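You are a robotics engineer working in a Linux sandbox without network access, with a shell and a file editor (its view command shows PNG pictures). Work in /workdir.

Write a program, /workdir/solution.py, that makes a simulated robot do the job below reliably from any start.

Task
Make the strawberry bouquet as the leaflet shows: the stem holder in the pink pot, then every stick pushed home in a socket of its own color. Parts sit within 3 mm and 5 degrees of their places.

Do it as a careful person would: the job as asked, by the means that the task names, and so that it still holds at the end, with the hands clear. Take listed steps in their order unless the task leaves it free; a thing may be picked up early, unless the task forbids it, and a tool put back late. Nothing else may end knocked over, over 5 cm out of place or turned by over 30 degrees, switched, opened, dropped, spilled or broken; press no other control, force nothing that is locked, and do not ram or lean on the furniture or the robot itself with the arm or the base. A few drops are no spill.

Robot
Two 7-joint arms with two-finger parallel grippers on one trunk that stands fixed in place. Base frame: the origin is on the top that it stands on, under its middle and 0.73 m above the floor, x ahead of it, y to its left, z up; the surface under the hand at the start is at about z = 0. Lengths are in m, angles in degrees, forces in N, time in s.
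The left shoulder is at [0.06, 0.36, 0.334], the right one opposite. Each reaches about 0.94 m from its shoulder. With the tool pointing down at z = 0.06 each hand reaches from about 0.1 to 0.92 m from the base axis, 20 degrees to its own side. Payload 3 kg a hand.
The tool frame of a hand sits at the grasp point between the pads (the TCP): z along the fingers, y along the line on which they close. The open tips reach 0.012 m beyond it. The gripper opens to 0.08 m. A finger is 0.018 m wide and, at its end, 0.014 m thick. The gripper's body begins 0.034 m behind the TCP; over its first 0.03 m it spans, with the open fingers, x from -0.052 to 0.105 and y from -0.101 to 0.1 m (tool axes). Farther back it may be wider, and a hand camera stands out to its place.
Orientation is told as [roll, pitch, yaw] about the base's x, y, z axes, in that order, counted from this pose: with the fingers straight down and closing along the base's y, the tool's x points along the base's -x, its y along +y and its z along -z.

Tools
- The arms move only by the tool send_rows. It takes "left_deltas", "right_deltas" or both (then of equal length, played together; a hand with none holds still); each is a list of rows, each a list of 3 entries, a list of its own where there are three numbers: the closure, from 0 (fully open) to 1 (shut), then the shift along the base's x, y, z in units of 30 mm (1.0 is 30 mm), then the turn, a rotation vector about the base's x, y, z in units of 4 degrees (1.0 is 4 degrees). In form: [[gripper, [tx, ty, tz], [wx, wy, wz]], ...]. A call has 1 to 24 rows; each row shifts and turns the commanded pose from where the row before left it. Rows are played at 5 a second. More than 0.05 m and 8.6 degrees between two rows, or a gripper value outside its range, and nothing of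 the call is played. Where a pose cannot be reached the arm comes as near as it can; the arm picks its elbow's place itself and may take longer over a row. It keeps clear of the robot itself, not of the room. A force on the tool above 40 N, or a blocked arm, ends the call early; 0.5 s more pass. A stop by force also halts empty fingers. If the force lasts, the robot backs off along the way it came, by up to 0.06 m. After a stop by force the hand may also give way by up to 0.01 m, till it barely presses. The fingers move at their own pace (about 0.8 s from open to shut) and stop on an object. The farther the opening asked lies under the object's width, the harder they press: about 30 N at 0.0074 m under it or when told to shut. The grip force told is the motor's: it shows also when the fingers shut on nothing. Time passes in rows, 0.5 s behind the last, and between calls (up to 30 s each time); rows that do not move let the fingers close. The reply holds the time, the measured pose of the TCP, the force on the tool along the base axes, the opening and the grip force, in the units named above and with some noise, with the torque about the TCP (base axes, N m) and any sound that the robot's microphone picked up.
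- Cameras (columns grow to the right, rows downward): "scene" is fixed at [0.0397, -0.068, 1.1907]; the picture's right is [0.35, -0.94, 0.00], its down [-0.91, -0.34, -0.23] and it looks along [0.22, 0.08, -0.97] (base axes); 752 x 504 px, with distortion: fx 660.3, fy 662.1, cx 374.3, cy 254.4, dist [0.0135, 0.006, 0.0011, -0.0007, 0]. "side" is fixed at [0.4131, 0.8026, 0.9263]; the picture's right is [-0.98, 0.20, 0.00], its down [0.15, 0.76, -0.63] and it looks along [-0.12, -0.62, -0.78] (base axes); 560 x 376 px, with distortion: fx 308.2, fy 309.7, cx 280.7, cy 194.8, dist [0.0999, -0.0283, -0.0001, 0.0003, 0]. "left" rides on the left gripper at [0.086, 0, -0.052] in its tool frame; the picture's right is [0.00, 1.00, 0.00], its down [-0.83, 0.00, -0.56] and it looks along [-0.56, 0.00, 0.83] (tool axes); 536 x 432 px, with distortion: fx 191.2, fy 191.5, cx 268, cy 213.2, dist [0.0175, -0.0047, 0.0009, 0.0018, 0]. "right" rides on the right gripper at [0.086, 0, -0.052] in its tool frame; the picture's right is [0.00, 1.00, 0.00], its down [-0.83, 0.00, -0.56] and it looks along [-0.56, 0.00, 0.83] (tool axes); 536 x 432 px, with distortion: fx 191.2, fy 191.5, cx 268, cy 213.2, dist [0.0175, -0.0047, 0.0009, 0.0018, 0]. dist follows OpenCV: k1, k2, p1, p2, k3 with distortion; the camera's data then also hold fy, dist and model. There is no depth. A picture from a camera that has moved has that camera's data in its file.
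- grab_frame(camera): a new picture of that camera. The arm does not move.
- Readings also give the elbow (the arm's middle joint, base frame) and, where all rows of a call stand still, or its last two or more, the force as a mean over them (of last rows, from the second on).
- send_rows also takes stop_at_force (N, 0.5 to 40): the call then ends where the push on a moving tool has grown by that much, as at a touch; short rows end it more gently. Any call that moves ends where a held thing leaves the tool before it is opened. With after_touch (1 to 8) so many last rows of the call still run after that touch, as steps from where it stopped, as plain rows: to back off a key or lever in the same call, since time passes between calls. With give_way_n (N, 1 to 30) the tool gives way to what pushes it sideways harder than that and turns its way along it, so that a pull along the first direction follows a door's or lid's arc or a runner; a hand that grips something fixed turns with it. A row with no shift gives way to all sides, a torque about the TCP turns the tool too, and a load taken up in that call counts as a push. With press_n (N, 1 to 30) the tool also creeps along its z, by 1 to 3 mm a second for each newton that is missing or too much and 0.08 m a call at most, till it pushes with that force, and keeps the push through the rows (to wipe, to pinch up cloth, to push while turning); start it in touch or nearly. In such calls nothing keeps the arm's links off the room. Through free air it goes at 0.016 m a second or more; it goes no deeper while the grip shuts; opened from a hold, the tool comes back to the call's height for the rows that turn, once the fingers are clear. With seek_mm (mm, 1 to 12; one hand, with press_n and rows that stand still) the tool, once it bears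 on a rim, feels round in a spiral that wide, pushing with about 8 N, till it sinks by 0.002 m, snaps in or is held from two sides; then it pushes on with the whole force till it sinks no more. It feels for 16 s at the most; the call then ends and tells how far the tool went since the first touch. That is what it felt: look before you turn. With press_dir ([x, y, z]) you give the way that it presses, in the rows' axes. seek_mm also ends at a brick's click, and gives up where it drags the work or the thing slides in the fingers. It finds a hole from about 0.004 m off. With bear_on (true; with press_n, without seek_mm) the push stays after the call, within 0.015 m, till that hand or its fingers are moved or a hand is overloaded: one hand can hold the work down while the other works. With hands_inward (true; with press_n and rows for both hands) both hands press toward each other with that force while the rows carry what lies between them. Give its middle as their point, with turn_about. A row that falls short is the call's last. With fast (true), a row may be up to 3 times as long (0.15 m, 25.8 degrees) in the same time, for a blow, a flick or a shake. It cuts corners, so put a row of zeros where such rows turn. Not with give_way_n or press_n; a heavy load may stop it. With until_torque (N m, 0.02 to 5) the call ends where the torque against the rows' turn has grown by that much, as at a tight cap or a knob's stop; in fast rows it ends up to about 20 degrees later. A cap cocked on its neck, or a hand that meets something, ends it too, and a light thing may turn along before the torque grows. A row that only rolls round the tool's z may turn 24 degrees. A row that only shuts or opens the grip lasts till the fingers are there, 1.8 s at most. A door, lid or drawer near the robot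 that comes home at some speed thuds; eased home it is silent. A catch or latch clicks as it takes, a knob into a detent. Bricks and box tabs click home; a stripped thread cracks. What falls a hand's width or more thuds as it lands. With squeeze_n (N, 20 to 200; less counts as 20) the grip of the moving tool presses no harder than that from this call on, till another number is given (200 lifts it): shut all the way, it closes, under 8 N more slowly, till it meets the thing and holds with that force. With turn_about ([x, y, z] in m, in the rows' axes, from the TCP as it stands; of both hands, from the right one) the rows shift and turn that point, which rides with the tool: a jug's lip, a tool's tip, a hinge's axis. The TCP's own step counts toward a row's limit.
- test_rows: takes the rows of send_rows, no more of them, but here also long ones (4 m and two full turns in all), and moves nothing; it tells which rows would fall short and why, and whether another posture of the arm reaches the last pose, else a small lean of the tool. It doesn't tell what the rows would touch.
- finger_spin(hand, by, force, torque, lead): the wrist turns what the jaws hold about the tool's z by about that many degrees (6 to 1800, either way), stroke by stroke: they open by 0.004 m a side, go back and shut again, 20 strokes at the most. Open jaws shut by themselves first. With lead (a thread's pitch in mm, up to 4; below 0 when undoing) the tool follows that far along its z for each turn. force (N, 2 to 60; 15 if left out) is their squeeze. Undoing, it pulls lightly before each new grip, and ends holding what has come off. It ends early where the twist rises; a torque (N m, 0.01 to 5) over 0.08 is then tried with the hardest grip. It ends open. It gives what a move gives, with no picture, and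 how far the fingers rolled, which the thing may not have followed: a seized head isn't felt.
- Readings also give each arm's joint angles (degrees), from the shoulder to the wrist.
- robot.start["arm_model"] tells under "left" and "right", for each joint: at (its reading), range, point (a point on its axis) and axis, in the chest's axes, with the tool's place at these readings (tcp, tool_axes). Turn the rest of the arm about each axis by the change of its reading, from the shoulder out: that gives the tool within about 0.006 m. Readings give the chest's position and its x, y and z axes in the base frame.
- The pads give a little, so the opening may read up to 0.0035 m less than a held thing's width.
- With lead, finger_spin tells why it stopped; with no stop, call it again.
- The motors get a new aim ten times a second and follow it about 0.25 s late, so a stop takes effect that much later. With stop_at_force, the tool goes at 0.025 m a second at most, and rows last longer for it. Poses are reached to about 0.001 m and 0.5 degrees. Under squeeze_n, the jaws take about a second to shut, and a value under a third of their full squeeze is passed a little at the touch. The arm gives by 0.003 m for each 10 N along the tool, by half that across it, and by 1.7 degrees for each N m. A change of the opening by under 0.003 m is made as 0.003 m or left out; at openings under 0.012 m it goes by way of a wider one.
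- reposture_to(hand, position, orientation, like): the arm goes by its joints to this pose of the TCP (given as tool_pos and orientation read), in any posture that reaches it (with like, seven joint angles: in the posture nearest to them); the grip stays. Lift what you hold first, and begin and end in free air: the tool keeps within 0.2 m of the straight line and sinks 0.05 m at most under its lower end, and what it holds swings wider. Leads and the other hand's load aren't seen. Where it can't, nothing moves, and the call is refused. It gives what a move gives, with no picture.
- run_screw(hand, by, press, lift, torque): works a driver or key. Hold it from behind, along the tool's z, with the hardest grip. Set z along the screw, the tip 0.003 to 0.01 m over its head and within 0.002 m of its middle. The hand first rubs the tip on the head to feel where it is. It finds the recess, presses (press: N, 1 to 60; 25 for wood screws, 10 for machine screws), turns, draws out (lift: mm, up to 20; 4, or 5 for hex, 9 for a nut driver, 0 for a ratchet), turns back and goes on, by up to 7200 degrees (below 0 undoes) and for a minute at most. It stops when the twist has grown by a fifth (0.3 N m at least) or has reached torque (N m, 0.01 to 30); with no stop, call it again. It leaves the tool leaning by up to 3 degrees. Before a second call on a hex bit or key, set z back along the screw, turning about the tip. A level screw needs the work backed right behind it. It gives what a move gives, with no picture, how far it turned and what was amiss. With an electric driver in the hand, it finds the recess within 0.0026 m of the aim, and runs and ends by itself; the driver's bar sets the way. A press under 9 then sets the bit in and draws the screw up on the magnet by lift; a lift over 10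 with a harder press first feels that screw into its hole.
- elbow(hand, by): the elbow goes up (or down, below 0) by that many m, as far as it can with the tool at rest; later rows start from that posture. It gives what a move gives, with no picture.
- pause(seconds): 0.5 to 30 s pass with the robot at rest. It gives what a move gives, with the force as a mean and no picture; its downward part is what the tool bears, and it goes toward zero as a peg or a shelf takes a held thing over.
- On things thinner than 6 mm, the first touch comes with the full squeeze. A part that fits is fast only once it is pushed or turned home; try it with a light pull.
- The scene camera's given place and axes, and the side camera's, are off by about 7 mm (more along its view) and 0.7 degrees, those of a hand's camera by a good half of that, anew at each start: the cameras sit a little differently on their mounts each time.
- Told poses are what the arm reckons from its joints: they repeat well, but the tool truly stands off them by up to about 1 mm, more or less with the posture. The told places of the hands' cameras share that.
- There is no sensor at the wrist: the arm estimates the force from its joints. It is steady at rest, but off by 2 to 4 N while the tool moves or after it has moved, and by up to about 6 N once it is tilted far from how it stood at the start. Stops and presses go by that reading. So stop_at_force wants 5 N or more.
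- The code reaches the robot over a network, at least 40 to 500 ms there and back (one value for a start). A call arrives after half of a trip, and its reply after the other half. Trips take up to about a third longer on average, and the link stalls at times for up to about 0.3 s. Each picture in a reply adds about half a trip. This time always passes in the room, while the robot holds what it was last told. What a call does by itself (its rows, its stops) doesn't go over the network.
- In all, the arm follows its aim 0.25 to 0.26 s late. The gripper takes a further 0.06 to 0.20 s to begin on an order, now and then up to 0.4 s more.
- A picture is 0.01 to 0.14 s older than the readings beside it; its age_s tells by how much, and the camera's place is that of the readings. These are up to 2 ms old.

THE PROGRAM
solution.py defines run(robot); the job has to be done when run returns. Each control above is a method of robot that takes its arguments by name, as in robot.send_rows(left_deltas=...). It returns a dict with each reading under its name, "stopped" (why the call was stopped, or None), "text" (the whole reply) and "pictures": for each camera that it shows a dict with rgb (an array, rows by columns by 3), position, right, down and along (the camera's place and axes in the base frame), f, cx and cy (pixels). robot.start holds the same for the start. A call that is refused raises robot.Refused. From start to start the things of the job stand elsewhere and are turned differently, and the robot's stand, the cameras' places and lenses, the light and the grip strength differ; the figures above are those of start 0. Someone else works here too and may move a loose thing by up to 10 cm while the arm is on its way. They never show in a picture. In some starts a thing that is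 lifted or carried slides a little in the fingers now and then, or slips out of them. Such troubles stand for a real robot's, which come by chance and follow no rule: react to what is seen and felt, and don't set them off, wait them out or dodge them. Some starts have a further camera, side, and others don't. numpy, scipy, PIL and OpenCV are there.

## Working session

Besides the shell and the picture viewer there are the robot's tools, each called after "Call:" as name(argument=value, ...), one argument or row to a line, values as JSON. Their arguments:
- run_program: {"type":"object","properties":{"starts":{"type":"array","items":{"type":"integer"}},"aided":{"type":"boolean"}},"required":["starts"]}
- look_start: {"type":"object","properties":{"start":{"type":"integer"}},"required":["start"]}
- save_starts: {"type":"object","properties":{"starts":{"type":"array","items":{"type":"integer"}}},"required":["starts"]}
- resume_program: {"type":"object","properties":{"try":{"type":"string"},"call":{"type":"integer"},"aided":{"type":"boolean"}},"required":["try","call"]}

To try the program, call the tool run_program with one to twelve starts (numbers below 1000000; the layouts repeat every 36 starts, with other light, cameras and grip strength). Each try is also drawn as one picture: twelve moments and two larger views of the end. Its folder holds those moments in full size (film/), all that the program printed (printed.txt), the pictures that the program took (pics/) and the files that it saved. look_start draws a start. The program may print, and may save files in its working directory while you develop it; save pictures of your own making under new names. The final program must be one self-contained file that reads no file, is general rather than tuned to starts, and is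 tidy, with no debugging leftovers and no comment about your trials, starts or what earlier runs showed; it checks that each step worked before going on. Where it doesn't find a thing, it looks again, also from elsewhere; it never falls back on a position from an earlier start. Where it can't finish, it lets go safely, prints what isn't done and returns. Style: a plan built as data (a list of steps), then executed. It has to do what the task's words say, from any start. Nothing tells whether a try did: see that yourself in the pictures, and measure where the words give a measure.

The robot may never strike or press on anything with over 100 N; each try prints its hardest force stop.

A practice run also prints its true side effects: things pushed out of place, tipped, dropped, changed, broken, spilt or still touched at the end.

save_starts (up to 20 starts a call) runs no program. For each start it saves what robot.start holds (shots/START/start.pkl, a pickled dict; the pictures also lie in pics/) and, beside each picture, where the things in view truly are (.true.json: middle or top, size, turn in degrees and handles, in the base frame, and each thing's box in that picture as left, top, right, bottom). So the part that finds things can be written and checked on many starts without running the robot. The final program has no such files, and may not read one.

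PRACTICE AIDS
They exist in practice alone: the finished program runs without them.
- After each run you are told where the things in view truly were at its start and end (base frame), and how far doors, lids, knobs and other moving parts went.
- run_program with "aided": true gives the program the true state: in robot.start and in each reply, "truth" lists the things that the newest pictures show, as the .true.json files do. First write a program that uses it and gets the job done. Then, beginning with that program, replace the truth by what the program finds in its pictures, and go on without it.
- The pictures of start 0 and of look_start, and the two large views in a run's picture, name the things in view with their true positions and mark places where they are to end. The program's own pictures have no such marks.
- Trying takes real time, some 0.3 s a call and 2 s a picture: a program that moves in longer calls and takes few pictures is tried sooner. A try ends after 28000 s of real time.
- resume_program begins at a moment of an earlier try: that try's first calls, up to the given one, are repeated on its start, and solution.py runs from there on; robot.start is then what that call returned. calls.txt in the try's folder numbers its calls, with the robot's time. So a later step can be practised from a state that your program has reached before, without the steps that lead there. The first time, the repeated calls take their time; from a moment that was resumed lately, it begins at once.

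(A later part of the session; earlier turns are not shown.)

```bash
cd /workdir && cat src/d_view.py
```

```text
# ---------------------------------------------------------------------------- pictures

# Colours as log-chroma (rose, blue) relative to the table's green, and their spreads.
COLOURS = {"table": (0, 0, 0.035, 0.07), "leaf": (-0.30, -0.35, 0.12, 0.14), "white": (0.18, 0.07, 0.04, 0.06),
           "gold": (0.15, -0.50, 0.055, 0.25), "wood": (0.30, -0.22, 0.04, 0.11), "pink": (0.42, 0.16, 0.07, 0.06),
           "rose": (0.74, 0.28, 0.14, 0.08), "red": (1.25, 0.03, 0.30, 0.14)}
SHADE = {name: index for index, name in enumerate(COLOURS)}
PALETTE = np.array(list(COLOURS.values()), np.float32)


def colour_shares(tones):
    """From (..., rose, blue, log brightness), the likelihood of each of the colours."""
    grain = (1.5 * np.exp(-tones[..., 2:])) ** 2
    misfit = sum((tones[..., i:i + 1] - PALETTE[:, i]) ** 2 / (PALETTE[:, i + 2] ** 2 + grain) for i in (0, 1))
    likely = 1 / (1 + misfit / 6) ** 4
    return likely / (likely.sum(-1, keepdims=True) + 0.01)


def sample(image, pixels):
    """The image between its pixels; zero outside."""
    flat = np.clip(pixels.reshape(-1, 2), -9, 9999).astype(np.float32)
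    rows = np.resize(flat, (len(flat) // 1024 + 1, 1024, 2)) if len(flat) else np.zeros((1, 1, 2), np.float32)
    values = cv2.remap(image, rows, None, cv2.INTER_LINEAR).reshape((-1,) + image.shape[2:])
    return values[:len(flat)].reshape(pixels.shape[:-1] + image.shape[2:])


def ridge(middle, one_side, other_side):
    """How much a spot looks like a pale thin line between its two neighbours."""
    one, two = middle - one_side, middle - other_side
    peak = np.where(one * two > 0, np.sign(one) * np.minimum(np.abs(one), np.abs(two)), 0)
    to_white = PALETTE[SHADE["white"], :2] - (one_side + other_side)[..., :2] / 2
    paler = (peak[..., :2] * to_white).sum(-1) / (norm(to_white) + 0.05)
    return np.maximum(np.maximum(peak[..., 2], 0.3 * peak[..., 2]) + 3 * paler, 0)


class Camera(Thing):
    """Its frame is the correction to its told place; it also remembers how it shows the table's green."""

    def __init__(self):
        super().__init__(pose(), leeway([3, 3, 6], 0.4))
        self.green = np.array([-0.13, -0.14], np.float32)

    def balance(self, tones):
        some = tones[::4, ::4].reshape(-1, 3)
        some = some[some[:, 2] > 3.8, :2]
        for _ in range(3):
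            near = some[(np.abs(some - self.green) < [0.07, 0.16]).all(1)]
            self.green = ((near.sum(0) + 300 * self.green) / (len(near) + 300)).astype(np.float32)
        tones[..., :2] -= self.green


def camera_frame(picture):
    axes = np.array([picture[key] for key in ("right", "down", "along")]).T
    return pose(picture["position"], Rotation.from_matrix(axes).as_matrix())


class View:
    """A picture, freed of distortion, and where it was taken from."""

    def __init__(self, picture, camera):
        self.camera, self.wobble = camera, Thing(pose(), leeway(0.6, 0.08))
        self.told = camera_frame(picture)
        self.focus = np.array([picture["f"], picture.get("fy", picture["f"])])
        self.centre = np.array([picture["cx"], picture["cy"]])
        self.lens = np.array([[self.focus[0], 0, self.centre[0]], [0, self.focus[1], self.centre[1]], [0, 0, 1]])
        rgb = np.asarray(picture["rgb"], np.float32)
        maps = cv2.initUndistortRectifyMap(self.lens, np.array(picture.get("dist", np.zeros(5)), float), None,
                                           self.lens, rgb.shape[1::-1], cv2.CV_32FC1)
        rgb = cv2.GaussianBlur(cv2.remap(rgb, *maps, cv2.INTER_CUBIC), (0, 0), 0.7)
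        red, green, blue = np.moveaxis(np.log(np.maximum(rgb, 0) + 4), -1, 0)
        self.tones = np.dstack([red - green + (blue - green) / 3, blue - green, (red + green + blue) / 3])
        camera.balance(self.tones)
        self.open = cv2.erode(cv2.remap(np.ones(rgb.shape[:2], np.float32), *maps, cv2.INTER_NEAREST),
                              np.ones((5, 5)), borderValue=0)

    @property
    def frame(self):
        return self.told @ self.camera.frame @ self.wobble.frame

    @cached_property
    def shares(self):
        return colour_shares(self.tones)

    @cached_property
    def ridges(self):
        def moved(step):
            return cv2.warpAffine(self.tones, np.column_stack([np.eye(2), step]), self.open.shape[::-1])
        steps = [width * heading(angle)[:2] for width in (3, 6) for angle in np.arange(4) * np.pi / 4]
        strength = np.max([ridge(self.tones, moved(step), moved(-step)) for step in steps], 0)
        return cv2.GaussianBlur(cv2.dilate(np.minimum(strength / 0.25, 1).astype(np.float32), np.ones((2, 2))), (0, 0), 1)

    def project(self, points):
        """Pixels and depths of points; those behind the camera land far outside the picture."""
        frame = self.frame
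        local = (points - frame[:3, 3]) @ frame[:3, :3]
        depth = np.maximum(local[..., 2], 1e-4)
        return local[..., :2] / depth[..., None] * self.focus + self.centre, depth

    def paint(self, mask, points, grow=0):
        """Clears the mask where the convex body spanned by the points is seen."""
        pixels, depth = self.project(points)
        if (depth > 0.01).sum() > 2:
            hull = cv2.convexHull(np.round(pixels[depth > 0.01]).astype(np.int32))
            cv2.fillConvexPoly(mask, hull, 0)
            if grow:
                cv2.polylines(mask, [hull], True, 0, 2 * grow)

    def paint_balls(self, mask, some, grow=0.0):
        octagon = rings([(1, 0)], 8)
        for ball in some[self.project(some[:, :3])[1] > some[:, 3] + 0.01]:
            self.paint(mask, ball[:3] + octagon @ axes_from(ball[:3] - self.frame[:3, 3]).T * (ball[3] + grow) * 1.08)

    def hide_gripper(self, tool, opening):
        for points in both_fingers(FINGER_CORNERS, opening).reshape(-1, 8, 3):
            self.paint(self.open, place(tool, points), 4)
        self.open[int(self.project(place(tool, np.array([[21, 0, -34]]) * MM))[0][0, 1]) - 8:] = 0

    def relative_to(self, frame):
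        """The same picture, with its place told in another frame."""
        twin = copy.copy(self)
        twin.told = invert(frame) @ self.told
        return twin

    def clear_for(self, thing, others):
        """The same picture, less the parts where other balls come before the thing."""
        twin, own = copy.copy(self), thing.balls()
        (pixels, depth), (own_pixels, own_depth) = self.project(others[:, :3]), self.project(own[:, :3])
        apart = (norm(pixels[:, None] - own_pixels) / self.focus[0] - (others[:, 3] / depth)[:, None] - own[:, 3] / own_depth)
        before = ((apart < 0.04) & (depth[:, None] < own_depth)).any(1)
        twin.open = self.open.copy()
        twin.paint_balls(twin.open, others[before], 0.5 * MM)
        return twin


def fuse(views, points, look, masks=None, doubt=0.3):
    """The mean of look(view, pixels) over the views that show the points; near views count more."""
    total, count = 0, doubt
    for view, mask in zip(views, masks or [view.open for view in views]):
        pixels, _ = view.project(points)
        weight = sample(mask, pixels) / (1 + (norm(points - view.frame[:3, 3]) / 0.45) ** 4)
        values = look(view, pixels)
        weight = weight.reshape(weight.shape + (1,) * (values.ndim - weight.ndim))
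        total, count = total + weight * values, count + weight
    return total / count


# ---------------------------------------------------------------------------- fitting things to pictures

def outline(view, thing, solid, spacing=4.0):
    """Points on the solid's outline, in the thing's frame, and the outward normals in the picture."""
    pixels, depth = view.project(place(thing.frame, solid.points))
    if depth.min() < 0.02 or (pixels.min(0) > view.open.shape[::-1]).any() or (pixels.max(0) < 0).any():
        return np.zeros((0, 3)), np.zeros((0, 2))
    hull = cv2.convexHull(pixels.astype(np.float32), returnPoints=False)[:, 0]
    after = np.roll(hull, -1)
    sides = pixels[after] - pixels[hull]
    ends = np.cumsum(norm(sides))
    count = int(np.clip(ends[-1] / spacing, 8, 80))
    along = (np.arange(count) + 0.5) * ends[-1] / count
    side = np.searchsorted(ends, along)
    share = (1 - (ends[side] - along) / norm(sides)[side])[:, None]
    share = share / depth[after[side], None] / (share / depth[after[side], None] + (1 - share) / depth[hull[side], None])
    points = solid.points[hull[side]] * (1 - share) + solid.points[after[side]] * share
    return points, unit(sides[side])[:, ::-1] * [1, -1]


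def best_offsets(strength, steps, reach):
    """Where each row of responses peaks, and how much it is to be trusted."""
    peak = np.argmax(strength * np.exp(-0.5 * (steps / reach) ** 2), 1)
    near = np.abs(steps - steps[peak, None]) < 2.1
    top = (strength * near).max(1, keepdims=True)
    weights = np.maximum(strength - 0.4 * top, 0) * near + 1e-9
    return (weights * steps).sum(1) / weights.sum(1), top[:, 0] ** 2 / (top[:, 0] ** 2 + 0.1 ** 2)


def find_edges(view, pixels, normals, shades, reach):
    """Looks along the normals for the place where the colour ends."""
    steps = np.arange(-int(1.5 * reach) - 4, int(1.5 * reach) + 5.0)
    spots = pixels[:, None] + normals[:, None] * steps[:, None]
    tones = sample(view.tones, spots)
    inside = np.take_along_axis(colour_shares(tones), shades[:, None, None], 2)[..., 0]
    change = norm((tones[:, 4:-2] - tones[:, 2:-4]) * [2.5, 1.5, 0.7])
    ends = np.maximum(inside[:, :-6] + inside[:, 1:-5] - inside[:, 5:-1] - inside[:, 6:], 0) / 2
    shown = sample(view.open, spots)
    return best_offsets(change * ends * shown[:, :-6] * shown[:, 6:], steps[3:-3], reach)


def shaft_strength(view, spots, sideways):
    return ridge(*sample(view.tones, np.array([spots, spots + sideways, spots - sideways]))) * sample(view.open, spots)


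@dataclass
class Sightings:
    """Points of a thing, and how far off along their normals a picture shows them."""
    points: np.ndarray
    normals: np.ndarray
    offsets: np.ndarray
    trust: np.ndarray
    weight: float = 1.0
    swell: float = 1e-3  # how far all the offsets may be off together


def sight_outlines(view, thing, reach):
    outlines = [outline(view, thing, solid) for solid in thing.solids]
    points, normals = (np.vstack(part) for part in zip(*outlines))
    shades = np.repeat([SHADE[solid.colour] for solid in thing.solids], [len(part) for part, _ in outlines])
    pixels, _ = view.project(place(thing.frame, points))
    per_mm = MM * view.focus[0] / norm(thing.position - view.frame[:3, 3])
    return Sightings(points, normals, *find_edges(view, pixels, normals, shades, reach),
                     min(1, per_mm ** -2), 0.2 + 0.3 * per_mm)


def sight_shaft(view, stick, reach):
    """Sightings of the shaft's middle line and, where it is free, of its tip."""
    points = np.outer(-span(*stick.shaft, 4 * MM), EZ)
    pixels, depth = view.project(place(stick.frame, points))
    length = norm(pixels[-1] - pixels[0])
    if depth.min() < 0.02 or length < 10:
        return []
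    along = (pixels[-1] - pixels[0]) / length
    normal = along[::-1] * [1, -1]
    sideways = (1.2 * SHAFT_RADIUS * view.focus[0] / depth + 2)[:, None, None] * normal
    steps = np.arange(-int(1.5 * reach) - 1, int(1.5 * reach) + 1.1, 0.5)
    offsets, trust = best_offsets(shaft_strength(view, pixels[:, None] + normal * steps[:, None], sideways), steps, reach)
    found = [Sightings(points[:-1], np.tile(normal, (len(points) - 1, 1)), offsets[:-1], trust[:-1],
                       min(3, 1.5 * length / len(points)))]
    if not stick.standing:
        steps = np.arange(-int(3 * reach) - 5, int(3 * reach) + 6.0)
        spots = pixels[-1] + along * steps[:, None] + normal * np.median(offsets[-5:-1])
        line = shaft_strength(view, spots, sideways[-1])
        drop = np.maximum(line[2:-4] - line[4:-2], 0) * np.maximum(1 - 2 * line[6:] / (line[:-6] + 1e-6), 0)
        drop *= sample(view.open, spots[6:])
        found.append(Sightings(points[-1:], along[None], *best_offsets(1.5 * drop[None], steps[3:-3], 2 * reach), 5))
    return found


def sight(view, thing, reach):
    return [sight_outlines(view, thing, reach)] + (sight_shaft(view, thing, reach) if thing.shaft else [])


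def support(thing, views, unseen=0.0):
    """The shares of its outline, and of its shaft, that the pictures bear out; unseen where they show too little."""
    found, expected = np.full(2, 4.0 * unseen), np.full(2, 4.0)
    for view in views:
        for part, seen in enumerate(sight(view, thing, 2)[:2]):
            expected[part] += sample(view.open, view.project(place(thing.frame, seen.points))[0]).sum()
            found[part] += seen.trust @ np.exp(-(seen.offsets / (1.2 + seen.swell, 0.8)[part]) ** 2)
    return found / expected


def borne_out(thing, views):
    """Whether the pictures, as far as they show the thing's place, show it there."""
    outline_share, shaft_share = support(thing, views, unseen=0.6)
    return (outline_share + shaft_share) / 2 > 0.3 if thing.kind else outline_share > 0.2


def strayed(thing, trial, view, tip=True):
    """How far apart the two appear in the picture."""
    marks = thing.filling[[0, -1] if tip else [0], :3] if thing.kind else rings([(0.05, 0.03)], 4)
    before, after = place(thing.frame, marks), place(trial.frame, marks)
    return norm(across(after - before, unit(before - view.frame[:3, 3]))).max()


def nearest_views(views, point, count=9):
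    return sorted(views, key=lambda view: norm(view.frame[:3, 3] - point))[:count]


def slopes_of(view, thing, seen):
    """How the sighted points move along their normals with a twist of the thing and of the camera."""
    in_camera = invert(view.frame) @ thing.frame
    local = place(in_camera, seen.points)
    pull = seen.normals * view.focus / local[:, 2:]
    pull = np.column_stack([pull, -(pull * local[:, :2]).sum(1) / local[:, 2]])
    own, lens = pull @ (in_camera @ thing.hinge)[:3, :3], -np.hstack([pull, np.cross(local, pull)])
    levers = place(invert(thing.hinge), seen.points)
    return {thing: np.hstack([own, np.cross(levers, own)]), view.camera: lens, view.wobble: lens}


def fit(things, views, reaches=(5, 3, 2, 1.5), loose=None, freedom=1.0):
    """Moves the loose ones among things, cameras and wobbles until the outlines match the pictures."""
    loose = list(things) if loose is None else loose
    first = [item.frame for item in loose]
    block = {item: np.arange(6) + 6 * i for i, item in enumerate(loose)}
    stiffness = np.concatenate([item.leeway * freedom for item in loose]) ** -2.0
    twists = np.zeros(len(stiffness))
    for reach in reaches:
        terms = []
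        for view, thing in itertools.product(views, things):
            for seen in sight(view, thing, reach):
                if seen.trust.sum() > 0.1:
                    slopes = {item: slope for item, slope in slopes_of(view, thing, seen).items() if item in block}
                    terms.append((np.concatenate([block[item] for item in slopes]), np.hstack(list(slopes.values())),
                                  seen.offsets, seen.trust * seen.weight, seen.swell))
        step = np.zeros(len(twists))
        for scale in (reach, reach / 2, reach / 3):
            matrix, vector = np.diag(stiffness), -stiffness * twists
            for columns, slope, offsets, trust, swell in terms:
                weight = trust / (1 + ((offsets - slope @ step[columns]) / max(scale, 0.6)) ** 2)
                weighted = (slope - weight @ slope / (weight.sum() + swell ** -2)).T * weight
                matrix[np.ix_(columns, columns)] += weighted @ slope
                vector[columns] += weighted @ offsets
            step = np.linalg.solve(matrix, vector)
        twists += step
        for item, frame in zip(loose, first):
            item.frame = twisted(frame @ item.hinge, twists[block[item]]) @ invert(item.hinge)
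```

```bash
cd /workdir && cat src/f_motion.py src/g_work.py
```

```text
# ---------------------------------------------------------------------------- keeping clear

POLE = np.vstack([balls(np.linspace([0, 0, 0.1], [-0.17, 0, 0.8], 24), 0.028),
                  balls(np.linspace([-0.08, 0, 0.065], [0.06, 0, 0.065], 8), 0.042), balls([0, 0, 0.02], 0.055)])
LINK_MARGIN = 12 * MM


class Clearance:
    """Tells how clear one arm, with what it holds, stays of the table's things and the other arm."""

    def __init__(self, arm, table, things, opening, other_arm=None, held=None):
        self.arm, self.table, self.opening, self.held = arm, table, opening, held
        self.things = things
        self.bulky = np.vstack([POLE] if other_arm is None else [POLE, other_arm])
        self.tree = cKDTree(things[:, :3])

    def near(self, points, reach):
        low, high = points.reshape(-1, 3).min(0) - reach, points.reshape(-1, 3).max(0) + reach
        things = np.vstack([self.things, self.bulky])
        return things[((things[:, :3] > low - things[:, 3:]) & (things[:, :3] < high + things[:, 3:])).all(1)]

    def to_things(self, some):
        distance, index = self.tree.query(some[..., :3], k=2, distance_upper_bound=some[..., 3].max() + 0.07)
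        radius = np.append(self.things[:, 3], 0)[index]
        return np.minimum((distance - radius).min(-1) - some[..., 3], 0.05).min(-1)

    def hand(self, tools, opening, way_in=0.0, shut_to=None):
        """Gaps of the fingers and of the gripper's body."""
        corners = place(tools, both_fingers(FINGER_CORNERS, opening)), place(tools, BODY_CORNERS)
        gaps = hand_gaps(tools, opening, self.near(np.concatenate(corners, 1), 0.04 + way_in), way_in, shut_to)
        return [np.minimum(gap, self.table.fixed_gap(points).min(1)) for gap, points in zip(gaps, corners)]

    def load(self, tools):
        """Gap of the held thing."""
        if self.held is None:
            return np.ones(len(tools))
        held = place_balls(tools, self.held)
        fixed = (self.table.fixed_gap(held[..., :3]) - held[..., 3]).min(-1)
        return np.minimum(np.minimum(self.to_things(held), ball_gap(held, self.bulky)), fixed)

    def links(self, postures):
        """Gap of the arm's links, less the margin that they need."""
        frames = self.arm.frames(postures)
        links = self.arm.link_balls(frames)
        moving = links[:, LINK_OF_BALL >= 2]
        hand = place_balls(frames[:, 7], BODY_BALLS[::2] if self.held is None
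                           else np.vstack([BODY_BALLS[::2], self.held[::3]]))
        trunk = np.concatenate([links[:, LINK_OF_BALL <= 1], np.broadcast_to(self.arm.foot, (len(links), 3, 4))], 1)
        return np.min([self.to_things(moving), ball_gap(moving, self.bulky),
                       (self.table.fixed_gap(moving[..., :3]) - moving[..., 3]).min(-1),
                       ball_gap(np.concatenate([links[:, -9:], hand], 1), trunk) + 8 * MM,
                       ball_gap(hand, links[:, 9:17])], 0) - LINK_MARGIN

    def free(self, postures):
        """The least of all gaps, for postures in free air."""
        tools = self.arm.tool(postures)
        return np.min([*self.hand(tools, self.opening), self.load(tools), self.links(postures) + LINK_MARGIN], 0)

    def postures_for(self, tools, near=None, step=8 * DEG, most=3):
        """Clear postures for the tool poses, a few for each: (index of the pose, posture, cost)."""
        index, postures = self.arm.solve(tools, step)
        cost = self.arm.strain(postures)
        if near is not None:
            cost = cost + 0.05 * ((postures - near) ** 2).sum(1)
        order = np.lexsort((cost, index))
        index, postures, cost = index[order], postures[order], cost[order]
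        rank = np.arange(len(index)) - np.searchsorted(index, index)
        keep = np.zeros(len(index), bool)
        for ranks in ((0, 2, 4), range(6, 16, 2), range(16, 60, 2)):
            enough = np.bincount(index[keep], minlength=len(tools)) >= most
            tried = np.nonzero(np.isin(rank, ranks) & ~enough[index])[0]
            if len(tried):
                gap = self.links(postures[tried])
                keep[tried] = gap > 0
                cost[tried] += np.exp(-np.maximum(gap, 0) / 0.01)
        return index[keep], postures[keep], cost[keep]

    def route(self, start, goal):
        """Waypoints, the goal last, between which the joints can move evenly; None if none are found."""
        ends = np.array([start, goal])
        end_gaps, end_probes = self.free(ends), self.probes(ends)

        def passable(a, b):
            length = norm(np.diff(self.probes(np.linspace(a, b, 5)), axis=0)).max(-1).sum()
            postures = np.linspace(b, a, int(length / 0.015) + 2, endpoint=False)
            for some in (postures[::5], postures):
                away = norm(self.probes(some)[:, None] - end_probes).max(-1)
                needed = (end_gaps - 0.2 * np.abs(end_gaps) - MM + 6 * margin * away).min(1)
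                if (self.free(some) < np.minimum(needed, margin)).any():
                    return False
            return True

        for margin, attempts in ((0.022, 120), (0.012, 300), (0.006, 500)):
            path = [start, goal] if passable(start, goal) else self.search(ends, passable, attempts)
            if path:
                short = [0]
                while short[-1] < len(path) - 1:
                    short.append(next(j for j in range(len(path) - 1, short[-1], -1)
                                      if j == short[-1] + 1 or passable(path[short[-1]], path[j])))
                return [path[j] for j in short[1:]]
        return None

    def search(self, ends, passable, attempts):
        """Grows paths from both ends, first by straight moves of the hand and then at random, until two meet."""
        random, paths = np.random.default_rng(attempts), [[[end]] for end in ends]
        outward = np.sign(self.arm.shoulder[1])
        escapes = [(side, self.arm.follow(ends[side], shifted(self.arm.tool(ends[side]), np.array(shift)), step=0.03))
                   for shift in ((0, 0, 0.06), (0, 0, 0.13), (0.06, 0, 0.1), (0.15, 0, 0.12), (0.1, 0.1 * outward, 0.1))
                   for side in (0, 1)]
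        aims = [(side, trail[-1]) for side, trail in escapes if trail is not None] + [(0, rest_posture(self.arm))]
        for attempt in range(attempts):
            if attempt < len(aims):
                side, aim = aims[attempt]
            else:
                side = attempt % 2
                aim = paths[side][random.integers(len(paths[side]))][-1]
                aim = aim + random.choice([0, 0.2]) * (rest_posture(self.arm) - aim) + random.normal(0, random.uniform(0.05, 0.4), 7)
                aim = np.clip(aim, self.arm.low + 4 * DEG, self.arm.high - 4 * DEG)
            own, other = (sorted(some, key=lambda path: norm(path[-1] - aim))[:2] for some in (paths[side], paths[1 - side]))
            grown = next((path + [aim] for path in own if passable(path[-1], aim)), None)
            if grown:
                paths[side].append(grown)
                met = next((path for path in other if passable(aim, path[-1])), None)
                if met:
                    return (grown + met[::-1])[::1 - 2 * side]
        return None

    def probes(self, postures):
        """A few points of the arm, to measure how far it moves."""
        frames = self.arm.frames(postures)
        tips = place(frames[:, 7], np.array([[0, 0, 0.1], [0.1, 0, -0.06], [0, 0.1, -0.06], [0, -0.1, -0.06]]))
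        return np.concatenate([frames[:, 3:5, :3, 3], tips], 1)


def rest_posture(arm):
    """Hand high above the arm's own side, and the shoulder turned so that it leaves most room for the other arm."""
    return np.array([50, -5, -47, 92, 0, 95, 5] if arm.name == "right" else [-50, -5, 60, 92, 0, 95, 10]) * DEG


# ---------------------------------------------------------------------------- driving the robot

class Hand:
    """One arm of the robot: its commanded pose, its grip and its camera."""

    def __init__(self, driver, name):
        self.driver, self.name = driver, name
        self.arm = Arm(name, driver.robot.start)
        self.aim = self.tool
        self.closure = 1 - self.opening / FULL_OPENING
        self.mount = invert(self.tool) @ camera_frame(driver.robot.start["pictures"][name])
        self.held = None  # the thing in the fingers, with its frame in the tool's
        self.held_views = []

    def reading(self, key):
        return np.array(self.driver.readings[f"{self.name}_{key}"], float)

    @property
    def tool(self):
        turn = Rotation.from_euler("xyz", self.reading("orientation"), degrees=True)
        return pose(self.reading("tool_pos"), turn.as_matrix() @ TOOL_DOWN)

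    @property
    def posture(self):
        return self.reading("joint angles") * DEG * self.arm.sense

    @property
    def opening(self):
        return float(self.reading("opening"))

    @property
    def load(self):
        """The held thing, in the base frame."""
        return self.held.at(self.tool @ self.held.frame)

    def take(self, thing, frame):
        """Notes that the fingers have closed on the thing, which has this frame in the tool's."""
        self.held = Stick(thing.kind, frame) if thing.kind else make_holder(frame)
        self.held.hinge, self.held.leeway, self.held_views = invert(frame), leeway([1.5, 0.6, 1.5], [2, 2.5, 2]), []

    def balls(self):
        own = self.arm.balls(self.posture, self.opening)
        return own if self.held is None else np.vstack([own, self.load.balls()])

    def send(self, rows, **options):
        rows = [[float(np.clip(self.closure, 0, 1)), (shift / 0.03).tolist(), (turn / (4 * DEG)).tolist()]
                for shift, turn in rows]
        return self.driver.call("send_rows", **{f"{self.name}_deltas": rows}, **options)

    def move(self, goal, step=0.015, **options):
        """A straight move.  Returns why it stopped early, or None."""
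        start = self.aim
        shift, turn = offset(start, goal)
        count = int(np.ceil(max(norm(shift) / step, norm(turn) / (5 * DEG), 1)))
        for first in range(0, count, 24):
            stopped = self.send([(shift / count, turn / count)] * min(24, count - first), **options)
            if stopped:
                share = (self.tool[:3, 3] - start[:3, 3]) @ shift / max(shift @ shift, 1e-12)
                self.aim = between(start, goal, share) if "row's line" in stopped else self.tool
                return stopped
        self.aim = goal
        return None

    def grip(self, opening, squeeze=200):
        self.closure = 1 - opening / FULL_OPENING
        return self.send([(np.zeros(3), np.zeros(3))], squeeze_n=squeeze)

    def swing(self, posture):
        """An even move of the joints, in parts short enough to stay near a straight line."""
        start = self.posture
        for parts in range(1, 12):
            steps = np.linspace(start, posture, 8 * parts + 1)
            points = self.arm.tool(steps)[:, :3, 3]
            arcs = np.array([points[8 * i:8 * i + 9] for i in range(parts)])
            bulge = norm(arcs - np.linspace(arcs[:, 0], arcs[:, -1], 9, axis=1)).max()
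            dip = (arcs[:, [0, -1], 2].min(1) - arcs[..., 2].min(1)).max()
            if bulge < 0.08 and dip < 0.025 and np.abs(posture - start).max() < parts * 100 * DEG:
                break
        for target in steps[8::8]:
            tool = self.arm.tool(target)
            turn = Rotation.from_matrix(tool[:3, :3] @ TOOL_DOWN).as_euler("xyz", degrees=True)
            stopped = self.driver.call("reposture_to", hand=self.name, position=tool[:3, 3].tolist(),
                                       orientation=turn.tolist(), like=(target / DEG * self.arm.sense).tolist())
            self.aim = self.tool if stopped else tool
            if stopped:
                return stopped
            if np.abs(self.posture - target).max() > 15 * DEG:
                return "the arm took another posture"
        return None


# Where each hand's camera stands in a survey: x, y and which way it is turned.
STATIONS = {"left": [(0.42, 0.53, -10), (0.28, 0.49, 20), (0.27, 0.31, 0), (0.42, 0.30, -50), (0.41, 0.12, -80),
                     (0.24, 0.14, -30), (0.34, 0.0, 30)],
            "right": [(0.42, -0.40, 10), (0.27, -0.38, 0), (0.24, -0.20, 25), (0.42, -0.20, 60), (0.41, -0.01, 90),
                      (0.22, -0.04, 40), (0.35, 0.08, -20)]}
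SURVEY_HEIGHT = 0.295


def aimed_cameras(spots, target, yaws):
    """Tool poses that put the camera on the spots, looking at the target."""
    along = unit(target - spots)
    down = unit(across(heading(yaws), along))
    return pose(spots, np.stack([np.cross(down, along), down, along], -1)) @ invert(CAMERA_MOUNT)


class Workplace:
    """The robot, together with what it knows of the table."""

    def __init__(self, robot):
        self.robot, self.readings = robot, robot.start
        self.hands = {name: Hand(self, name) for name in HANDS}
        self.cameras = {name: Camera() for name in robot.start["pictures"]}
        self.random = np.random.default_rng(0)
        self.table = Table(*green_extent([self.view_of(*named) for named in robot.start["pictures"].items()]))
        self.views = {}  # for each thing, pictures that show it where it is now

    def call(self, control, **arguments):
        try:
            self.readings = getattr(self.robot, control)(**arguments)
        except self.robot.Refused as refusal:
            return f"refused: {refusal}"
        return self.readings["stopped"]

    def other(self, hand):
        return self.hands[OTHER[hand.name]]

    def view_of(self, camera, picture):
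        """The picture, less the parts that the robot takes up."""
        view = View(picture, self.cameras[camera])
        view.paint_balls(view.open, POLE)
        for hand in self.hands.values():
            body = hand.arm.balls(hand.posture, hand.opening)
            if hand.name == camera:
                view.hide_gripper(view.told @ invert(hand.mount), hand.opening)
            view.paint_balls(view.open, body[:15] if hand.name == camera else body)
        return view

    def look(self, hand):
        return self.view_of(hand.name, self.robot.grab_frame(camera=hand.name)["pictures"][hand.name])

    def loads(self):
        """Balls of what the hands hold."""
        return np.vstack([np.zeros((0, 4))] + [hand.load.balls() for hand in self.hands.values() if hand.held])

    def clearance(self, hand, things=None):
        return Clearance(hand.arm, self.table, self.table.obstacles() if things is None else things, hand.opening,
                         self.other(hand).balls(), hand.held and hand.held.balls())

    def travel(self, hand, posture, things=None):
        if np.abs(hand.posture - posture).max() < 0.5 * DEG:
            return
        route = self.clearance(hand, things).route(hand.posture, posture)
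        if route is None:
            raise Setback(f"the {hand.name} hand has no clear way")
        for waypoint in route:
            stopped = hand.swing(waypoint)
            if stopped:
                raise Setback(f"the {hand.name} hand was held up: {stopped}")

    def park(self, hand, things=None):
        self.travel(hand, rest_posture(hand.arm), things)

    def look_from(self, hand, spot, target, yaw, things):
        """A picture from the nearest viewpoint that can be reached, or None."""
        toward_middle = -np.sign(spot[1])
        changes = grid([0, -0.04, 0.04], np.array([0, 0.05, 0.1]) * toward_middle, [0, 0.03, 0.06, 0.1, 0.15, 0.2],
                       np.array([0, -25, 25, -55, 55, -90, 90]) * DEG)
        tools = aimed_cameras(spot + changes[:, :3], target, yaw + changes[:, 3])
        clear = self.clearance(hand, things)
        roomy = np.nonzero(np.min([*clear.hand(tools, hand.opening), clear.load(tools)], 0) > 12 * MM)[0]
        index, postures, cost = clear.postures_for(tools[roomy], hand.posture, 10 * DEG, 1)
        changes = changes[roomy[index]]
        for posture in postures[np.argsort(0.5 * cost + 15 * norm(changes[:, :3]) + 0.5 * np.abs(changes[:, 3]))[:3]]:
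            if clear.route(hand.posture, posture) is not None:
                self.travel(hand, posture, things)
                view = self.look(hand)
                view.paint_balls(view.open, self.loads(), 2 * MM)
                return view
        return None

    def survey(self):
        """Looks over the whole table, from places that differ a little each time, and models it anew."""
        things, views = np.vstack([self.table.obstacles(), self.table.unseen()]), []
        for hand in sorted(self.hands.values(), key=lambda hand: hand.held is not None):
            self.park(hand)
        for hand in self.hands.values():
            for x, y, yaw in STATIONS[hand.name] + self.random.uniform(-1, 1, (7, 3)) * [0.02, 0.02, 20]:
                target = self.table.middle + [x, y, 0]
                views.append(self.look_from(hand, target + EZ * SURVEY_HEIGHT, target, yaw * DEG, things))
            self.park(hand, things)
        views = [view for view in views if view]
        self.table = read_table(views, [hand.held for hand in self.hands.values() if hand.held])
        self.views = {thing: nearest_views(views, thing.position, 5) for thing in self.table.things()}

    def shown(self, thing, view):
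        """The picture, less the parts where other things hide this one."""
        return view.clear_for(thing, np.vstack([self.table.obstacles(thing), self.loads()]))

    def find_again(self, thing, views):
        """Fits the thing to new pictures, and to the older ones as well unless it has moved.  Tells if it was seen."""
        views, trial = [self.shown(thing, view) for view in views], thing.at(thing.frame)
        fit([trial], views, (7, 4, 2.5, 1.5), freedom=0.5)
        if not borne_out(trial, views):
            return False
        if strayed(thing, trial, views[-1]) > 2.5 * MM:
            thing.frame, self.views[thing] = trial.frame, []
        self.views[thing] = self.views.get(thing, [])[-6:] + views
        fit([thing], self.views[thing], (2, 1.5), freedom=0.3)
        return True

    def measure_hold(self, hand, view):
        """Fits the held thing to a new picture, and to the last ones unless it has slid.  Tells if it was seen."""
        view = view.clear_for(hand.load, self.table.obstacles()).relative_to(view.told @ invert(hand.mount))
        trial = hand.held.at(hand.held.frame)
        fit([trial], [view], (10, 6, 3, 2), freedom=2)
        if not borne_out(trial, [view]):
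            return False
        if strayed(hand.held, trial, view, tip=False) > MM:
            hand.held.frame, hand.held_views = trial.frame, []
        hand.held_views = hand.held_views[-2:] + [view]
        fit([hand.held], hand.held_views, (3, 2, 1.5))
        return True
```

```bash
cd /workdir && cat src/i_job.py dev/hook.py
```

```text
# ---------------------------------------------------------------------------- doing things

TOUCH = 7  # N
CLOSE_LOOK = 25 * MM  # how far from a grasp the last picture is taken
HOVER = 5 * MM  # height of a stick's tip over its socket for the last picture
# Where the tip is tried, toward the camera and to the side, after it has met the socket's rim.
FEELERS = np.array([(0, 0), (0, 0), (3.5, 0), (-3.5, 0), (0, 3), (0, -3), (6, 0), (-6, 0)]) * MM


class Job(Workplace):
    """The handling of the things; each action checks its outcome and raises Setback if it failed."""

    def __init__(self, robot):
        super().__init__(robot)
        self.shunned = []  # tool poses that did not work

    @property
    def planner(self):
        return Planner(self.table, self.hands, self.shunned)

    @property
    def loaded(self):
        return next((hand for hand in self.hands.values() if hand.held), None)

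    def ease(self, hand, goal, force=TOUCH):
        """A straight move that ends at a touch.  Returns how far from the goal it ended."""
        stopped = hand.move(goal, step=5 * MM, stop_at_force=force)
        if stopped and "force" not in stopped:
            raise Setback(f"the {hand.name} hand was held up: {stopped}")
        return norm(hand.tool[:3, 3] - goal[:3, 3]) if stopped else 0.0

    def back_off(self, hand, shift):
        """Out along the way in, and on for as long again where there is room."""
        hand.move(shifted(hand.aim, shift), step=0.01, stop_at_force=20)
        farther = self.farther(hand, hand.posture, shift)
        if farther is not None:
            hand.move(shifted(hand.aim, shift))

    def farther(self, hand, posture, shift):
        """The posture after a straight move, if that leads into more open room; else None."""
        trail = hand.arm.follow(posture, shifted(hand.arm.tool(posture), shift))
        if trail is not None:
            gaps = self.clearance(hand).free(trail)
            if gaps.min() >= min(gaps[0] - MM, 8 * MM):
                return trail[-1]
        return None

    def still_holds(self, hand, view=None):
        on_shaft = hand.held.kind and norm(hand.held.position) > 25 * MM
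        if not on_shaft and hand.opening < 4 * MM:
            return False
        return self.measure_hold(hand, view or self.look(hand)) or not on_shaft

    def check_hold(self, hand, view=None):
        if not self.still_holds(hand, view):
            raise Setback(f"the {hand.name} hand has lost its load")

    def release(self, hand, play):
        hand.grip(hand.opening + 2 * MM + 2 * play)
        hand.held = None

    def close_on(self, thing, way, first_views=()):
        """Goes in from the start of the way, by sight, and shuts the fingers.  Returns the thing's frame in the tool's."""
        hand, grasp, target = way.hand, way.grasp, way.tool
        if grasp.opening < hand.opening - 3 * MM:
            hand.grip(grasp.opening)
        self.travel(hand, way.posture, np.vstack([self.table.obstacles(), thing.balls()]))
        hand.grip(grasp.opening)
        planned, start, views = thing.frame, hand.aim, list(first_views)
        try:
            for distance in (CLOSE_LOOK, 0):
                if not self.find_again(thing, views + [self.look(hand)]):
                    raise Setback("a thing is not where it was seen")
                views, change = [], (thing.frame @ grasp.tool)[:3, 3] - way.tool[:3, 3]
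                if norm(change) > 7 * MM or angle_between(thing.axis, planned[:3, 2]) > 10 * DEG:
                    raise Setback("a thing has moved")
                target = shifted(way.tool, change)
                short = self.ease(hand, backed(target, distance))
                if short > 3 * MM:
                    raise Setback(f"the {hand.name} hand met something on its way in")
                if short:
                    hand.move(backed(hand.aim, 0.7 * MM))
            frame = invert(hand.tool) @ thing.frame
            hand.grip(0, 20 if thing.kind else 30)
            if not -6 * MM < hand.opening - grasp.width < 3 * MM:
                raise Setback(f"the {hand.name} hand did not get hold")
        except Setback:
            self.shunned.append(way.tool)
            hand.grip(grasp.opening)
            hand.move(start, step=0.01, stop_at_force=20)
            raise
        middle = place(frame @ grasp.tool, EY[None] * -grasp.settings[5])[0]
        return shifted(frame, -middle[1] * EY)

    def pick(self, way):
        hand, thing = way.hand, way.thing
        self.park(self.other(hand))
        hand.take(thing, self.close_on(thing, way))
        self.table.remove(thing)
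        start = hand.aim
        for shift in way.exit:
            if self.ease(hand, shifted(start, shift), 15) > 0.02:
                self.release(hand, 4 * MM)
                self.shunned.append(way.tool)
                raise Setback("a thing is caught where it lies")
        self.check_hold(hand)

    def hand_over(self, giver, going_on):
        ways = self.planner.hand_over(giver, going_on)
        if ways is None:
            raise Setback("the hands find no way to meet")
        taker = self.other(giver)
        self.park(taker)
        self.travel(giver, ways[0].posture)
        view = self.look(giver)
        self.check_hold(giver, view)
        held, stick = giver.held, giver.load
        stick.leeway = leeway(5, 5)
        giver.held = None
        try:
            frame = self.close_on(stick, ways[1], [view])
        except Setback:
            giver.held = held
            self.park(taker)
            raise
        self.release(giver, RELEASE)
        taker.take(stick, frame)
        giver.move(backed(giver.aim), stop_at_force=20)
        self.park(giver)
        self.check_hold(taker)

    def lined_up(self, hand, way):
        """The tool pose, near the planned one, that puts the held stick home."""
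        home, stick = self.table.home(way.socket), way.tool @ hand.held.frame
        turn = Rotation.from_rotvec(np.cross(stick[:3, 2], home[:3, 2])).as_matrix()
        return pose(home[:3, 3], turn @ stick[:3, :3]) @ invert(hand.held.frame)

    def insert(self, way):
        """Pushes the held stick home and lets go.  Returns False if its hold has changed and needs a new plan."""
        hand, table = way.hand, self.table
        self.park(self.other(hand))
        out = table.home(way.socket)[:3, 2]
        higher = self.farther(hand, way.posture, out * 0.03)
        self.travel(hand, way.posture if higher is None else higher)
        start, planned = hand.aim, hand.held.frame

        def take_aim():
            view = self.look(hand)
            self.check_hold(hand, view)
            if not self.find_holder_again([view]):
                raise Setback("the holder is not where it was seen")
            return self.lined_up(hand, way)

        try:
            for feeler in FEELERS:
                target = take_aim()
                if norm(hand.held.position - planned[:3, 3]) > 6 * MM or angle_between(hand.held.axis, planned[:3, 2]) > 8 * DEG:
                    hand.move(start, step=0.01, stop_at_force=20)
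                    return False
                if norm(target[:3, 3] - way.tool[:3, 3]) > 0.015:
                    raise Setback("the pot has moved")
                sideways = unit(across(target[:3, 0], out))
                target = shifted(target, feeler[0] * sideways + feeler[1] * np.cross(out, sideways))
                if self.ease(hand, shifted(target, out * (SOCKET_DEPTH + HOVER))) > 3 * MM:
                    raise Setback("the stick met something on its way to the socket")
                if not feeler.any():
                    target = take_aim()
                    self.ease(hand, shifted(target, out * (SOCKET_DEPTH + HOVER - MM)))
                self.ease(hand, shifted(target, -out * 4 * MM))
                if (hand.tool[:3, 3] - target[:3, 3]) @ out < 5 * MM:
                    break
                hand.move(shifted(target, out * (SOCKET_DEPTH + HOVER + 3 * MM)), step=0.01)
                hand.held_views = []
            else:
                raise Setback("the stick does not find its socket")
        except Setback:
            self.shunned.append(way.tool)
            hand.move(start, step=0.01, stop_at_force=20)
            raise
        stick = Stick(hand.held.kind, pose(table.home(way.socket)[:3, 3], (target @ hand.held.frame)[:3, :3]), socket=way.socket)
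        self.release(hand, 4 * MM)
        table.sticks.append(stick)
        self.back_off(hand, -hand.aim[:3, 2] * BACK_OFF)
        if not self.find_again(stick, [self.look(hand)]):
            raise Setback("the stick does not stand in its socket")
        return True

    def find_holder_again(self, views):
        """Finds the holder in the pot; the pot and the bouquet go with it."""
        table, before = self.table, self.table.holder.frame
        if not self.find_again(table.holder, views):
            return False
        for thing in [table.pot] + [stick for stick in table.sticks if stick.socket is not None]:
            thing.frame = table.holder.frame @ invert(before) @ thing.frame
        return True

    def set_down(self, way, target):
        """Lowers the held thing till it touches, lets go and backs off.  Returns the thing."""
        hand = way.hand
        self.ease(hand, shifted(target, EZ * 0.02))
        self.ease(hand, shifted(target, -EZ * 3 * MM))
        if hand.tool[2, 3] - target[2, 3] > 5 * MM:
            self.shunned.append(way.tool)
            hand.move(shifted(target, EZ * RUN_UP), step=0.01, stop_at_force=20)
            raise Setback("something is in the way of setting down")
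        frame, kind = hand.load.frame, hand.held.kind
        self.release(hand, 6 * MM)
        self.back_off(hand, -hand.aim[:3, 2] * BACK_OFF)
        if kind:
            self.table.sticks.append(Stick(kind, frame))
            return self.table.sticks[-1]
        self.table.holder = make_holder(pose(frame[:3, 3] * [1, 1, 0], axes_from(EZ, frame[:3, 0])))
        return self.table.holder

    def lay_down(self, hand):
        """Puts what the hand holds on a free spot.  Returns False if there is no way to."""
        way = self.planner.lay_down(hand)
        if way is None:
            return False
        self.park(self.other(hand))
        self.travel(hand, way.posture)
        self.check_hold(hand)
        self.set_down(way, way.tool)
        self.survey()
        return True

    def deliver(self, hand):
        """Gets the held stick into a socket, changing hands where it must."""
        outlook = Outlook(self.planner, hand.held.kind)
        for _ in range(5):
            on_head = norm(hand.held.position) < 25 * MM
            in_sight = on_head and angle_between(-hand.held.axis, spin(1, 7 * DEG) @ EZ) < 45 * DEG
            way = self.planner.plant(hand, outlook.urgency) if in_sight else None
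            if cost_of(way) < min(outlook.handing_on(hand, on_head) + 3, IMPOSSIBLE):
                if self.insert(way):
                    return
            else:
                self.hand_over(hand, outlook.going_on)
                hand = self.other(hand)
        raise Setback("the stick cannot be brought to a socket")

    def clear_away(self, way):
        """Moves a stick out of the way: to a free spot or, where it cannot be laid down, into the bouquet."""
        self.pick(way)
        self.unload(way.hand)

    def unload(self, hand):
        if not self.lay_down(hand):
            if not (hand.held.kind and self.table.seated):
                raise Setback(f"the {hand.name} hand finds no place for its load")
            self.deliver(hand)

    def fetch(self, wanted, going_on):
        """Picks up the one of wanted() that is most pressing, first clearing away what lies in the way."""
        for _ in range(4):
            if not wanted():
                raise Setback("the next thing is not in sight")
            way = self.planner.most_pressing(wanted(), going_on)
            if way:
                self.pick(way)
                return way.hand
            way = self.planner.blocker(wanted(), going_on)
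            if way is None:
                break
            self.clear_away(way)
        raise Setback("the next thing is out of reach")

    # The steps of the plan.

    def seat_holder(self):
        hand, turn = self.loaded, self.planner.holder_turn()
        if hand and hand.held.kind:
            self.unload(hand)
        hand = self.loaded or self.fetch(lambda: [self.table.holder], anyhow)
        way, table = self.planner.seat(hand, turn), self.table
        if way is None:
            self.unload(hand)
            raise Setback("the pot is out of this hand's reach")
        planned = way.tool @ hand.held.frame
        self.travel(hand, way.posture)
        view = self.look(hand)
        self.check_hold(hand, view)
        if not self.find_again(table.pot, [view]) or norm((table.pot.position - planned[:3, 3])[:2]) > 0.01:
            raise Setback("the pot has moved")
        seat = pose(table.pot.position + EZ * HOLDER_SEAT, planned[:3, :3])
        holder = self.set_down(way, seat @ invert(hand.held.frame))
        holder.frame = shifted(holder.frame, EZ * HOLDER_SEAT)
        views = [self.look(hand)]
        things = table.obstacles()
        for looker in (hand, self.other(hand)):
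            side = np.sign(looker.arm.shoulder[1])
            for azimuth in side * np.array([30, 110]) * DEG:
                spot = holder.position + heading(azimuth) * 0.09 + EZ * 0.17
                views.append(self.look_from(looker, spot, holder.position, azimuth + np.pi, things))
            self.park(looker)
        if not self.find_again(holder, [view for view in views if view]) or not table.seated:
            raise Setback("the holder does not sit in the pot")

    def make_room(self, kind):
        """Moves away the sticks that the bouquet would fence in once it has this kind."""
        for _ in range(3):
            way = None if self.loaded else self.planner.fenced_in(kind)
            if way is None:
                return
            self.clear_away(way)

    def plant_stick(self, kind):
        hand = self.loaded
        if hand and hand.held.kind is not kind:
            self.unload(hand)
        if not self.loaded:
            outlook = Outlook(self.planner, kind)
            if not outlook.possible:
                raise Setback(f"no socket for a {kind.name} can be reached")
            self.fetch(lambda: self.table.waiting(kind), outlook.going_on)
        self.deliver(self.loaded)

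    def take_stock(self):
        for hand in self.hands.values():
            if hand.held and not self.still_holds(hand):
                self.release(hand, RELEASE)
        self.survey()


# ---------------------------------------------------------------------------- the plan

@dataclass(frozen=True)
class Step:
    """One line of the plan; it is due until the bouquet has this many sticks of the kind."""
    action: str
    kind: Kind = None
    count: int = 0

    def due(self, table):
        if self.kind is None:
            return not table.seated
        return table.seated and self.kind.count - len(table.free_sockets(self.kind)) < self.count

    def carry_out(self, job):
        getattr(job, self.action)(*[self.kind] * (self.kind is not None))


PLAN = [Step("seat_holder")] + [step for kind in KINDS for step in [Step("make_room", kind, 1)]
                                + [Step("plant_stick", kind, count + 1) for count in range(kind.count)]]
ROUNDS = 6
TRIES_A_STEP = 5


def run(robot):
    job, failures = Job(robot), dict.fromkeys(PLAN, 0)
    for _ in range(ROUNDS):
        step = None
        try:
            job.take_stock()
            if not any(step.due(job.table) and failures[step] < TRIES_A_STEP for step in PLAN):
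                break
            for step in PLAN:
                if step.due(job.table) and failures[step] < TRIES_A_STEP:
                    step.carry_out(job)
        except Setback as setback:
            print(f"Setback: {setback}.")
            if step:
                failures[step] += 1
    print("left:", [(step.action, step.kind and step.kind.name) for step in PLAN if step.due(job.table)])


# ======== development hook (not part of the final program)
import pickle as _pk, time as _tm, traceback as _tb
_run = run
_L = dict(calls=[], events=[], pics=0, truth=None, t=0)
def _say(*a): print('%6.1f' % _L['t'], *a, flush=True)
def _r(v, n=1): return str(np.round(np.asarray(v, float), n).tolist()).replace(' ', '')
class _Rec:
    def __init__(s, robot): s._robot = robot; s.start = robot.start; s.Refused = robot.Refused
    def __getattr__(s, name):
        def f(**kw):
            r = getattr(s._robot, name)(**kw)
            keep = {k: v for k, v in r.items() if k != 'pictures'}
            if name == 'grab_frame':
                _L['pics'] += 1; _L['truth'] = r.get('truth')
                keep['pictures'] = {c: {k: v for k, v in p.items() if k != 'rgb'} for c, p in r['pictures'].items()}
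            _L['t'] = r.get('time_s', _L['t']); _L['calls'].append((name, kw, keep))
            return r
        return f
def _true(thing, frame=None):
    if not _L['truth']: return ''
    t = thing.at(thing.frame if frame is None else frame)
    if t.kind:
        c = [x for x in _L['truth'] if x['name'].startswith(t.kind.name)]
        if not c: return 'true ?'
        d = [t.tip + t.axis * x['size'][2] / 2 - x['centre'] for x in c]; i = int(np.argmin(norm(np.array(d))))
        return 'err %s tilt %.0f' % (_r(d[i] * 1e3), np.degrees(np.arccos(t.axis[2])) - c[i]['tilt']) if norm(d[i]) < .05 else 'true ?'
    c = [x for x in _L['truth'] if x['name'] == ('stem holder' if len(t.solids) > 1 else 'pink pot')]
    return 'err %s' % _r((t.position + t.axis * c[0]['size'][2] / 2 - c[0]['centre']) * 1e3) if c else 'true ?'
def _name(t): return t.kind.colour if t.kind else 'holder' if len(t.solids) > 1 else 'pot'
def _thing(t): return dict(name=_name(t), frame=t.frame, hinge=t.hinge, leeway=t.leeway, racked=getattr(t, 'racked', 0), socket=getattr(t, 'socket', None))
def _view(v): return dict(pic=v.pic, told=v.told, cam=v.camera.frame, green=v.green, wobble=v.wobble.frame, open=cv2.imencode('.png', (v.open > .5).astype('u1'))[1])
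def _wrap(cls, name):
    def deco(g):
        f = getattr(cls, name); setattr(cls, name, lambda self, *a, **k: g(f, self, *a, **k))
    return deco
@_wrap(Workplace, 'view_of')
def _(f, s, c, p):
    v = f(s, c, p); v.pic = _L['pics']; v.green = v.camera.green; return v
@_wrap(Workplace, 'call')
def _(f, s, c, **k):
    r = f(s, c, **k)
    if r and 'force' not in r: _say('   stop:', r[:150])
    return r
@_wrap(Workplace, 'survey')
def _(f, s):
    n = _L['pics']; f(s); T = s.table
    _say('SURVEY pics %d-%d' % (n + 1, _L['pics']), 'sticks', len(T.sticks), 'loose', sum(not x.standing for x in T.sticks), 'planted', sum(x.socket is not None for x in T.sticks), 'seated', T.seated)
    _L['events'].append(dict(what='survey', pics=(n + 1, _L['pics']), calls=len(_L['calls']), cams={h: (s.cameras[h].frame, s.cameras[h].green) for h in HANDS}, held=[h.held and _thing(h.held) for h in s.hands.values()], walls=(T.right, T.left, T.front), pot=T.pot.frame, holder=T.holder and T.holder.frame, racks=[r.frame for r in T.racks], leaflet=T.leaflet.frame, sticks=[(KINDS.index(x.kind), x.frame, x.racked, x.socket) for x in T.sticks]))
@_wrap(Workplace, 'find_again')
def _(f, s, t, views):
    b = _thing(t); V = [s.shown(t, v) for v in views]; s0 = support(t, V, .6); r = f(s, t, views)
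    _say('    see#%d' % views[-1].pic, _name(t), 'ok' if r else 'NOT SEEN', 'sup', _r(s0, 2), _r(support(t, V, .6), 2), 'd', _r((t.position - b['frame'][:3, 3]) * 1e3), _true(t))
    _L['events'].append(dict(what='find', before=b, after=_thing(t), ok=r, views=[_view(v) for v in V], truth=_L['truth'])); return r
@_wrap(Workplace, 'measure_hold')
def _(f, s, h, view):
    b = _thing(h.held); tool = view.told @ invert(h.mount); V = view.clear_for(h.load, s.table.obstacles()).relative_to(tool); r = f(s, h, view); t = h.held
    _say('    hold#%d' % view.pic, _name(t), 'ok' if r else 'NOT SEEN', 'n', len(h.held_views), 'sup', _r(support(t, [V], .6), 2), 'at', _r(t.position * 1e3), 'tip' if t.kind else 'axis', _r(t.tip * 1e3 if t.kind else t.axis * 57), 'open %.1f' % (h.opening * 1e3), _true(t, tool @ t.frame))
    _L['events'].append(dict(what='hold', before=b, after=_thing(t), ok=r, views=[_view(V)], tool=tool, truth=_L['truth'])); return r
@_wrap(Job, 'ease')
def _(f, s, h, goal, *a, **k):
    r = f(s, h, goal, *a, **k)
    if r: _say('    touch short %.1f' % (r * 1e3), 'F', _r(h.reading('force')))
    return r
@_wrap(Job, 'close_on')
def _(f, s, t, w, *a):
    _say('  GRASP', w.hand.name, _name(t), _r(t.position, 3), 'set', _r(w.grasp.settings / GRASP_UNITS, 0), 'cost %.1f' % w.cost, 'exit', w.exit and len(w.exit), 'call', len(_L['calls']))
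    r = f(s, t, w, *a); _say('    shut %.1f of %.1f' % (w.hand.opening * 1e3, w.grasp.width * 1e3)); return r
@_wrap(Job, 'insert')
def _(f, s, w):
    _say('  INSERT', w.hand.name, w.socket, 'cost %.1f' % w.cost, 'call', len(_L['calls'])); return f(s, w)
@_wrap(Job, 'set_down')
def _(f, s, w, t):
    _say('  SET DOWN', _r(t[:3, 3], 3), 'call', len(_L['calls'])); return f(s, w, t)
@_wrap(Job, 'release')
def _(f, s, h, *a):
    if h.held: _L['events'].append(dict(what='release', hand=h.name, thing=_thing(h.load)))
    return f(s, h, *a)
def run(robot):
    import sys, io
    out, t0 = sys.stdout, _tm.process_time()
    sys.stdout = log = io.StringIO()
    try: _run(_Rec(robot))
    except Exception: print(_tb.format_exc())
    finally: sys.stdout = out
    text = log.getvalue(); open('log.txt', 'w').write(text)
    _pk.dump(dict(start={k: v for k, v in robot.start.items()}, **_L), open('rec.pkl', 'wb'))
    lines = text.splitlines()
    print('\n'.join(l[:130] for l in lines if l[:1].isalpha())[-700:]); print('t %.0f cpu %.0f calls %d pics %d' % (_L['t'], _tm.process_time() - t0, len(_L['calls']), _L['pics']))
```

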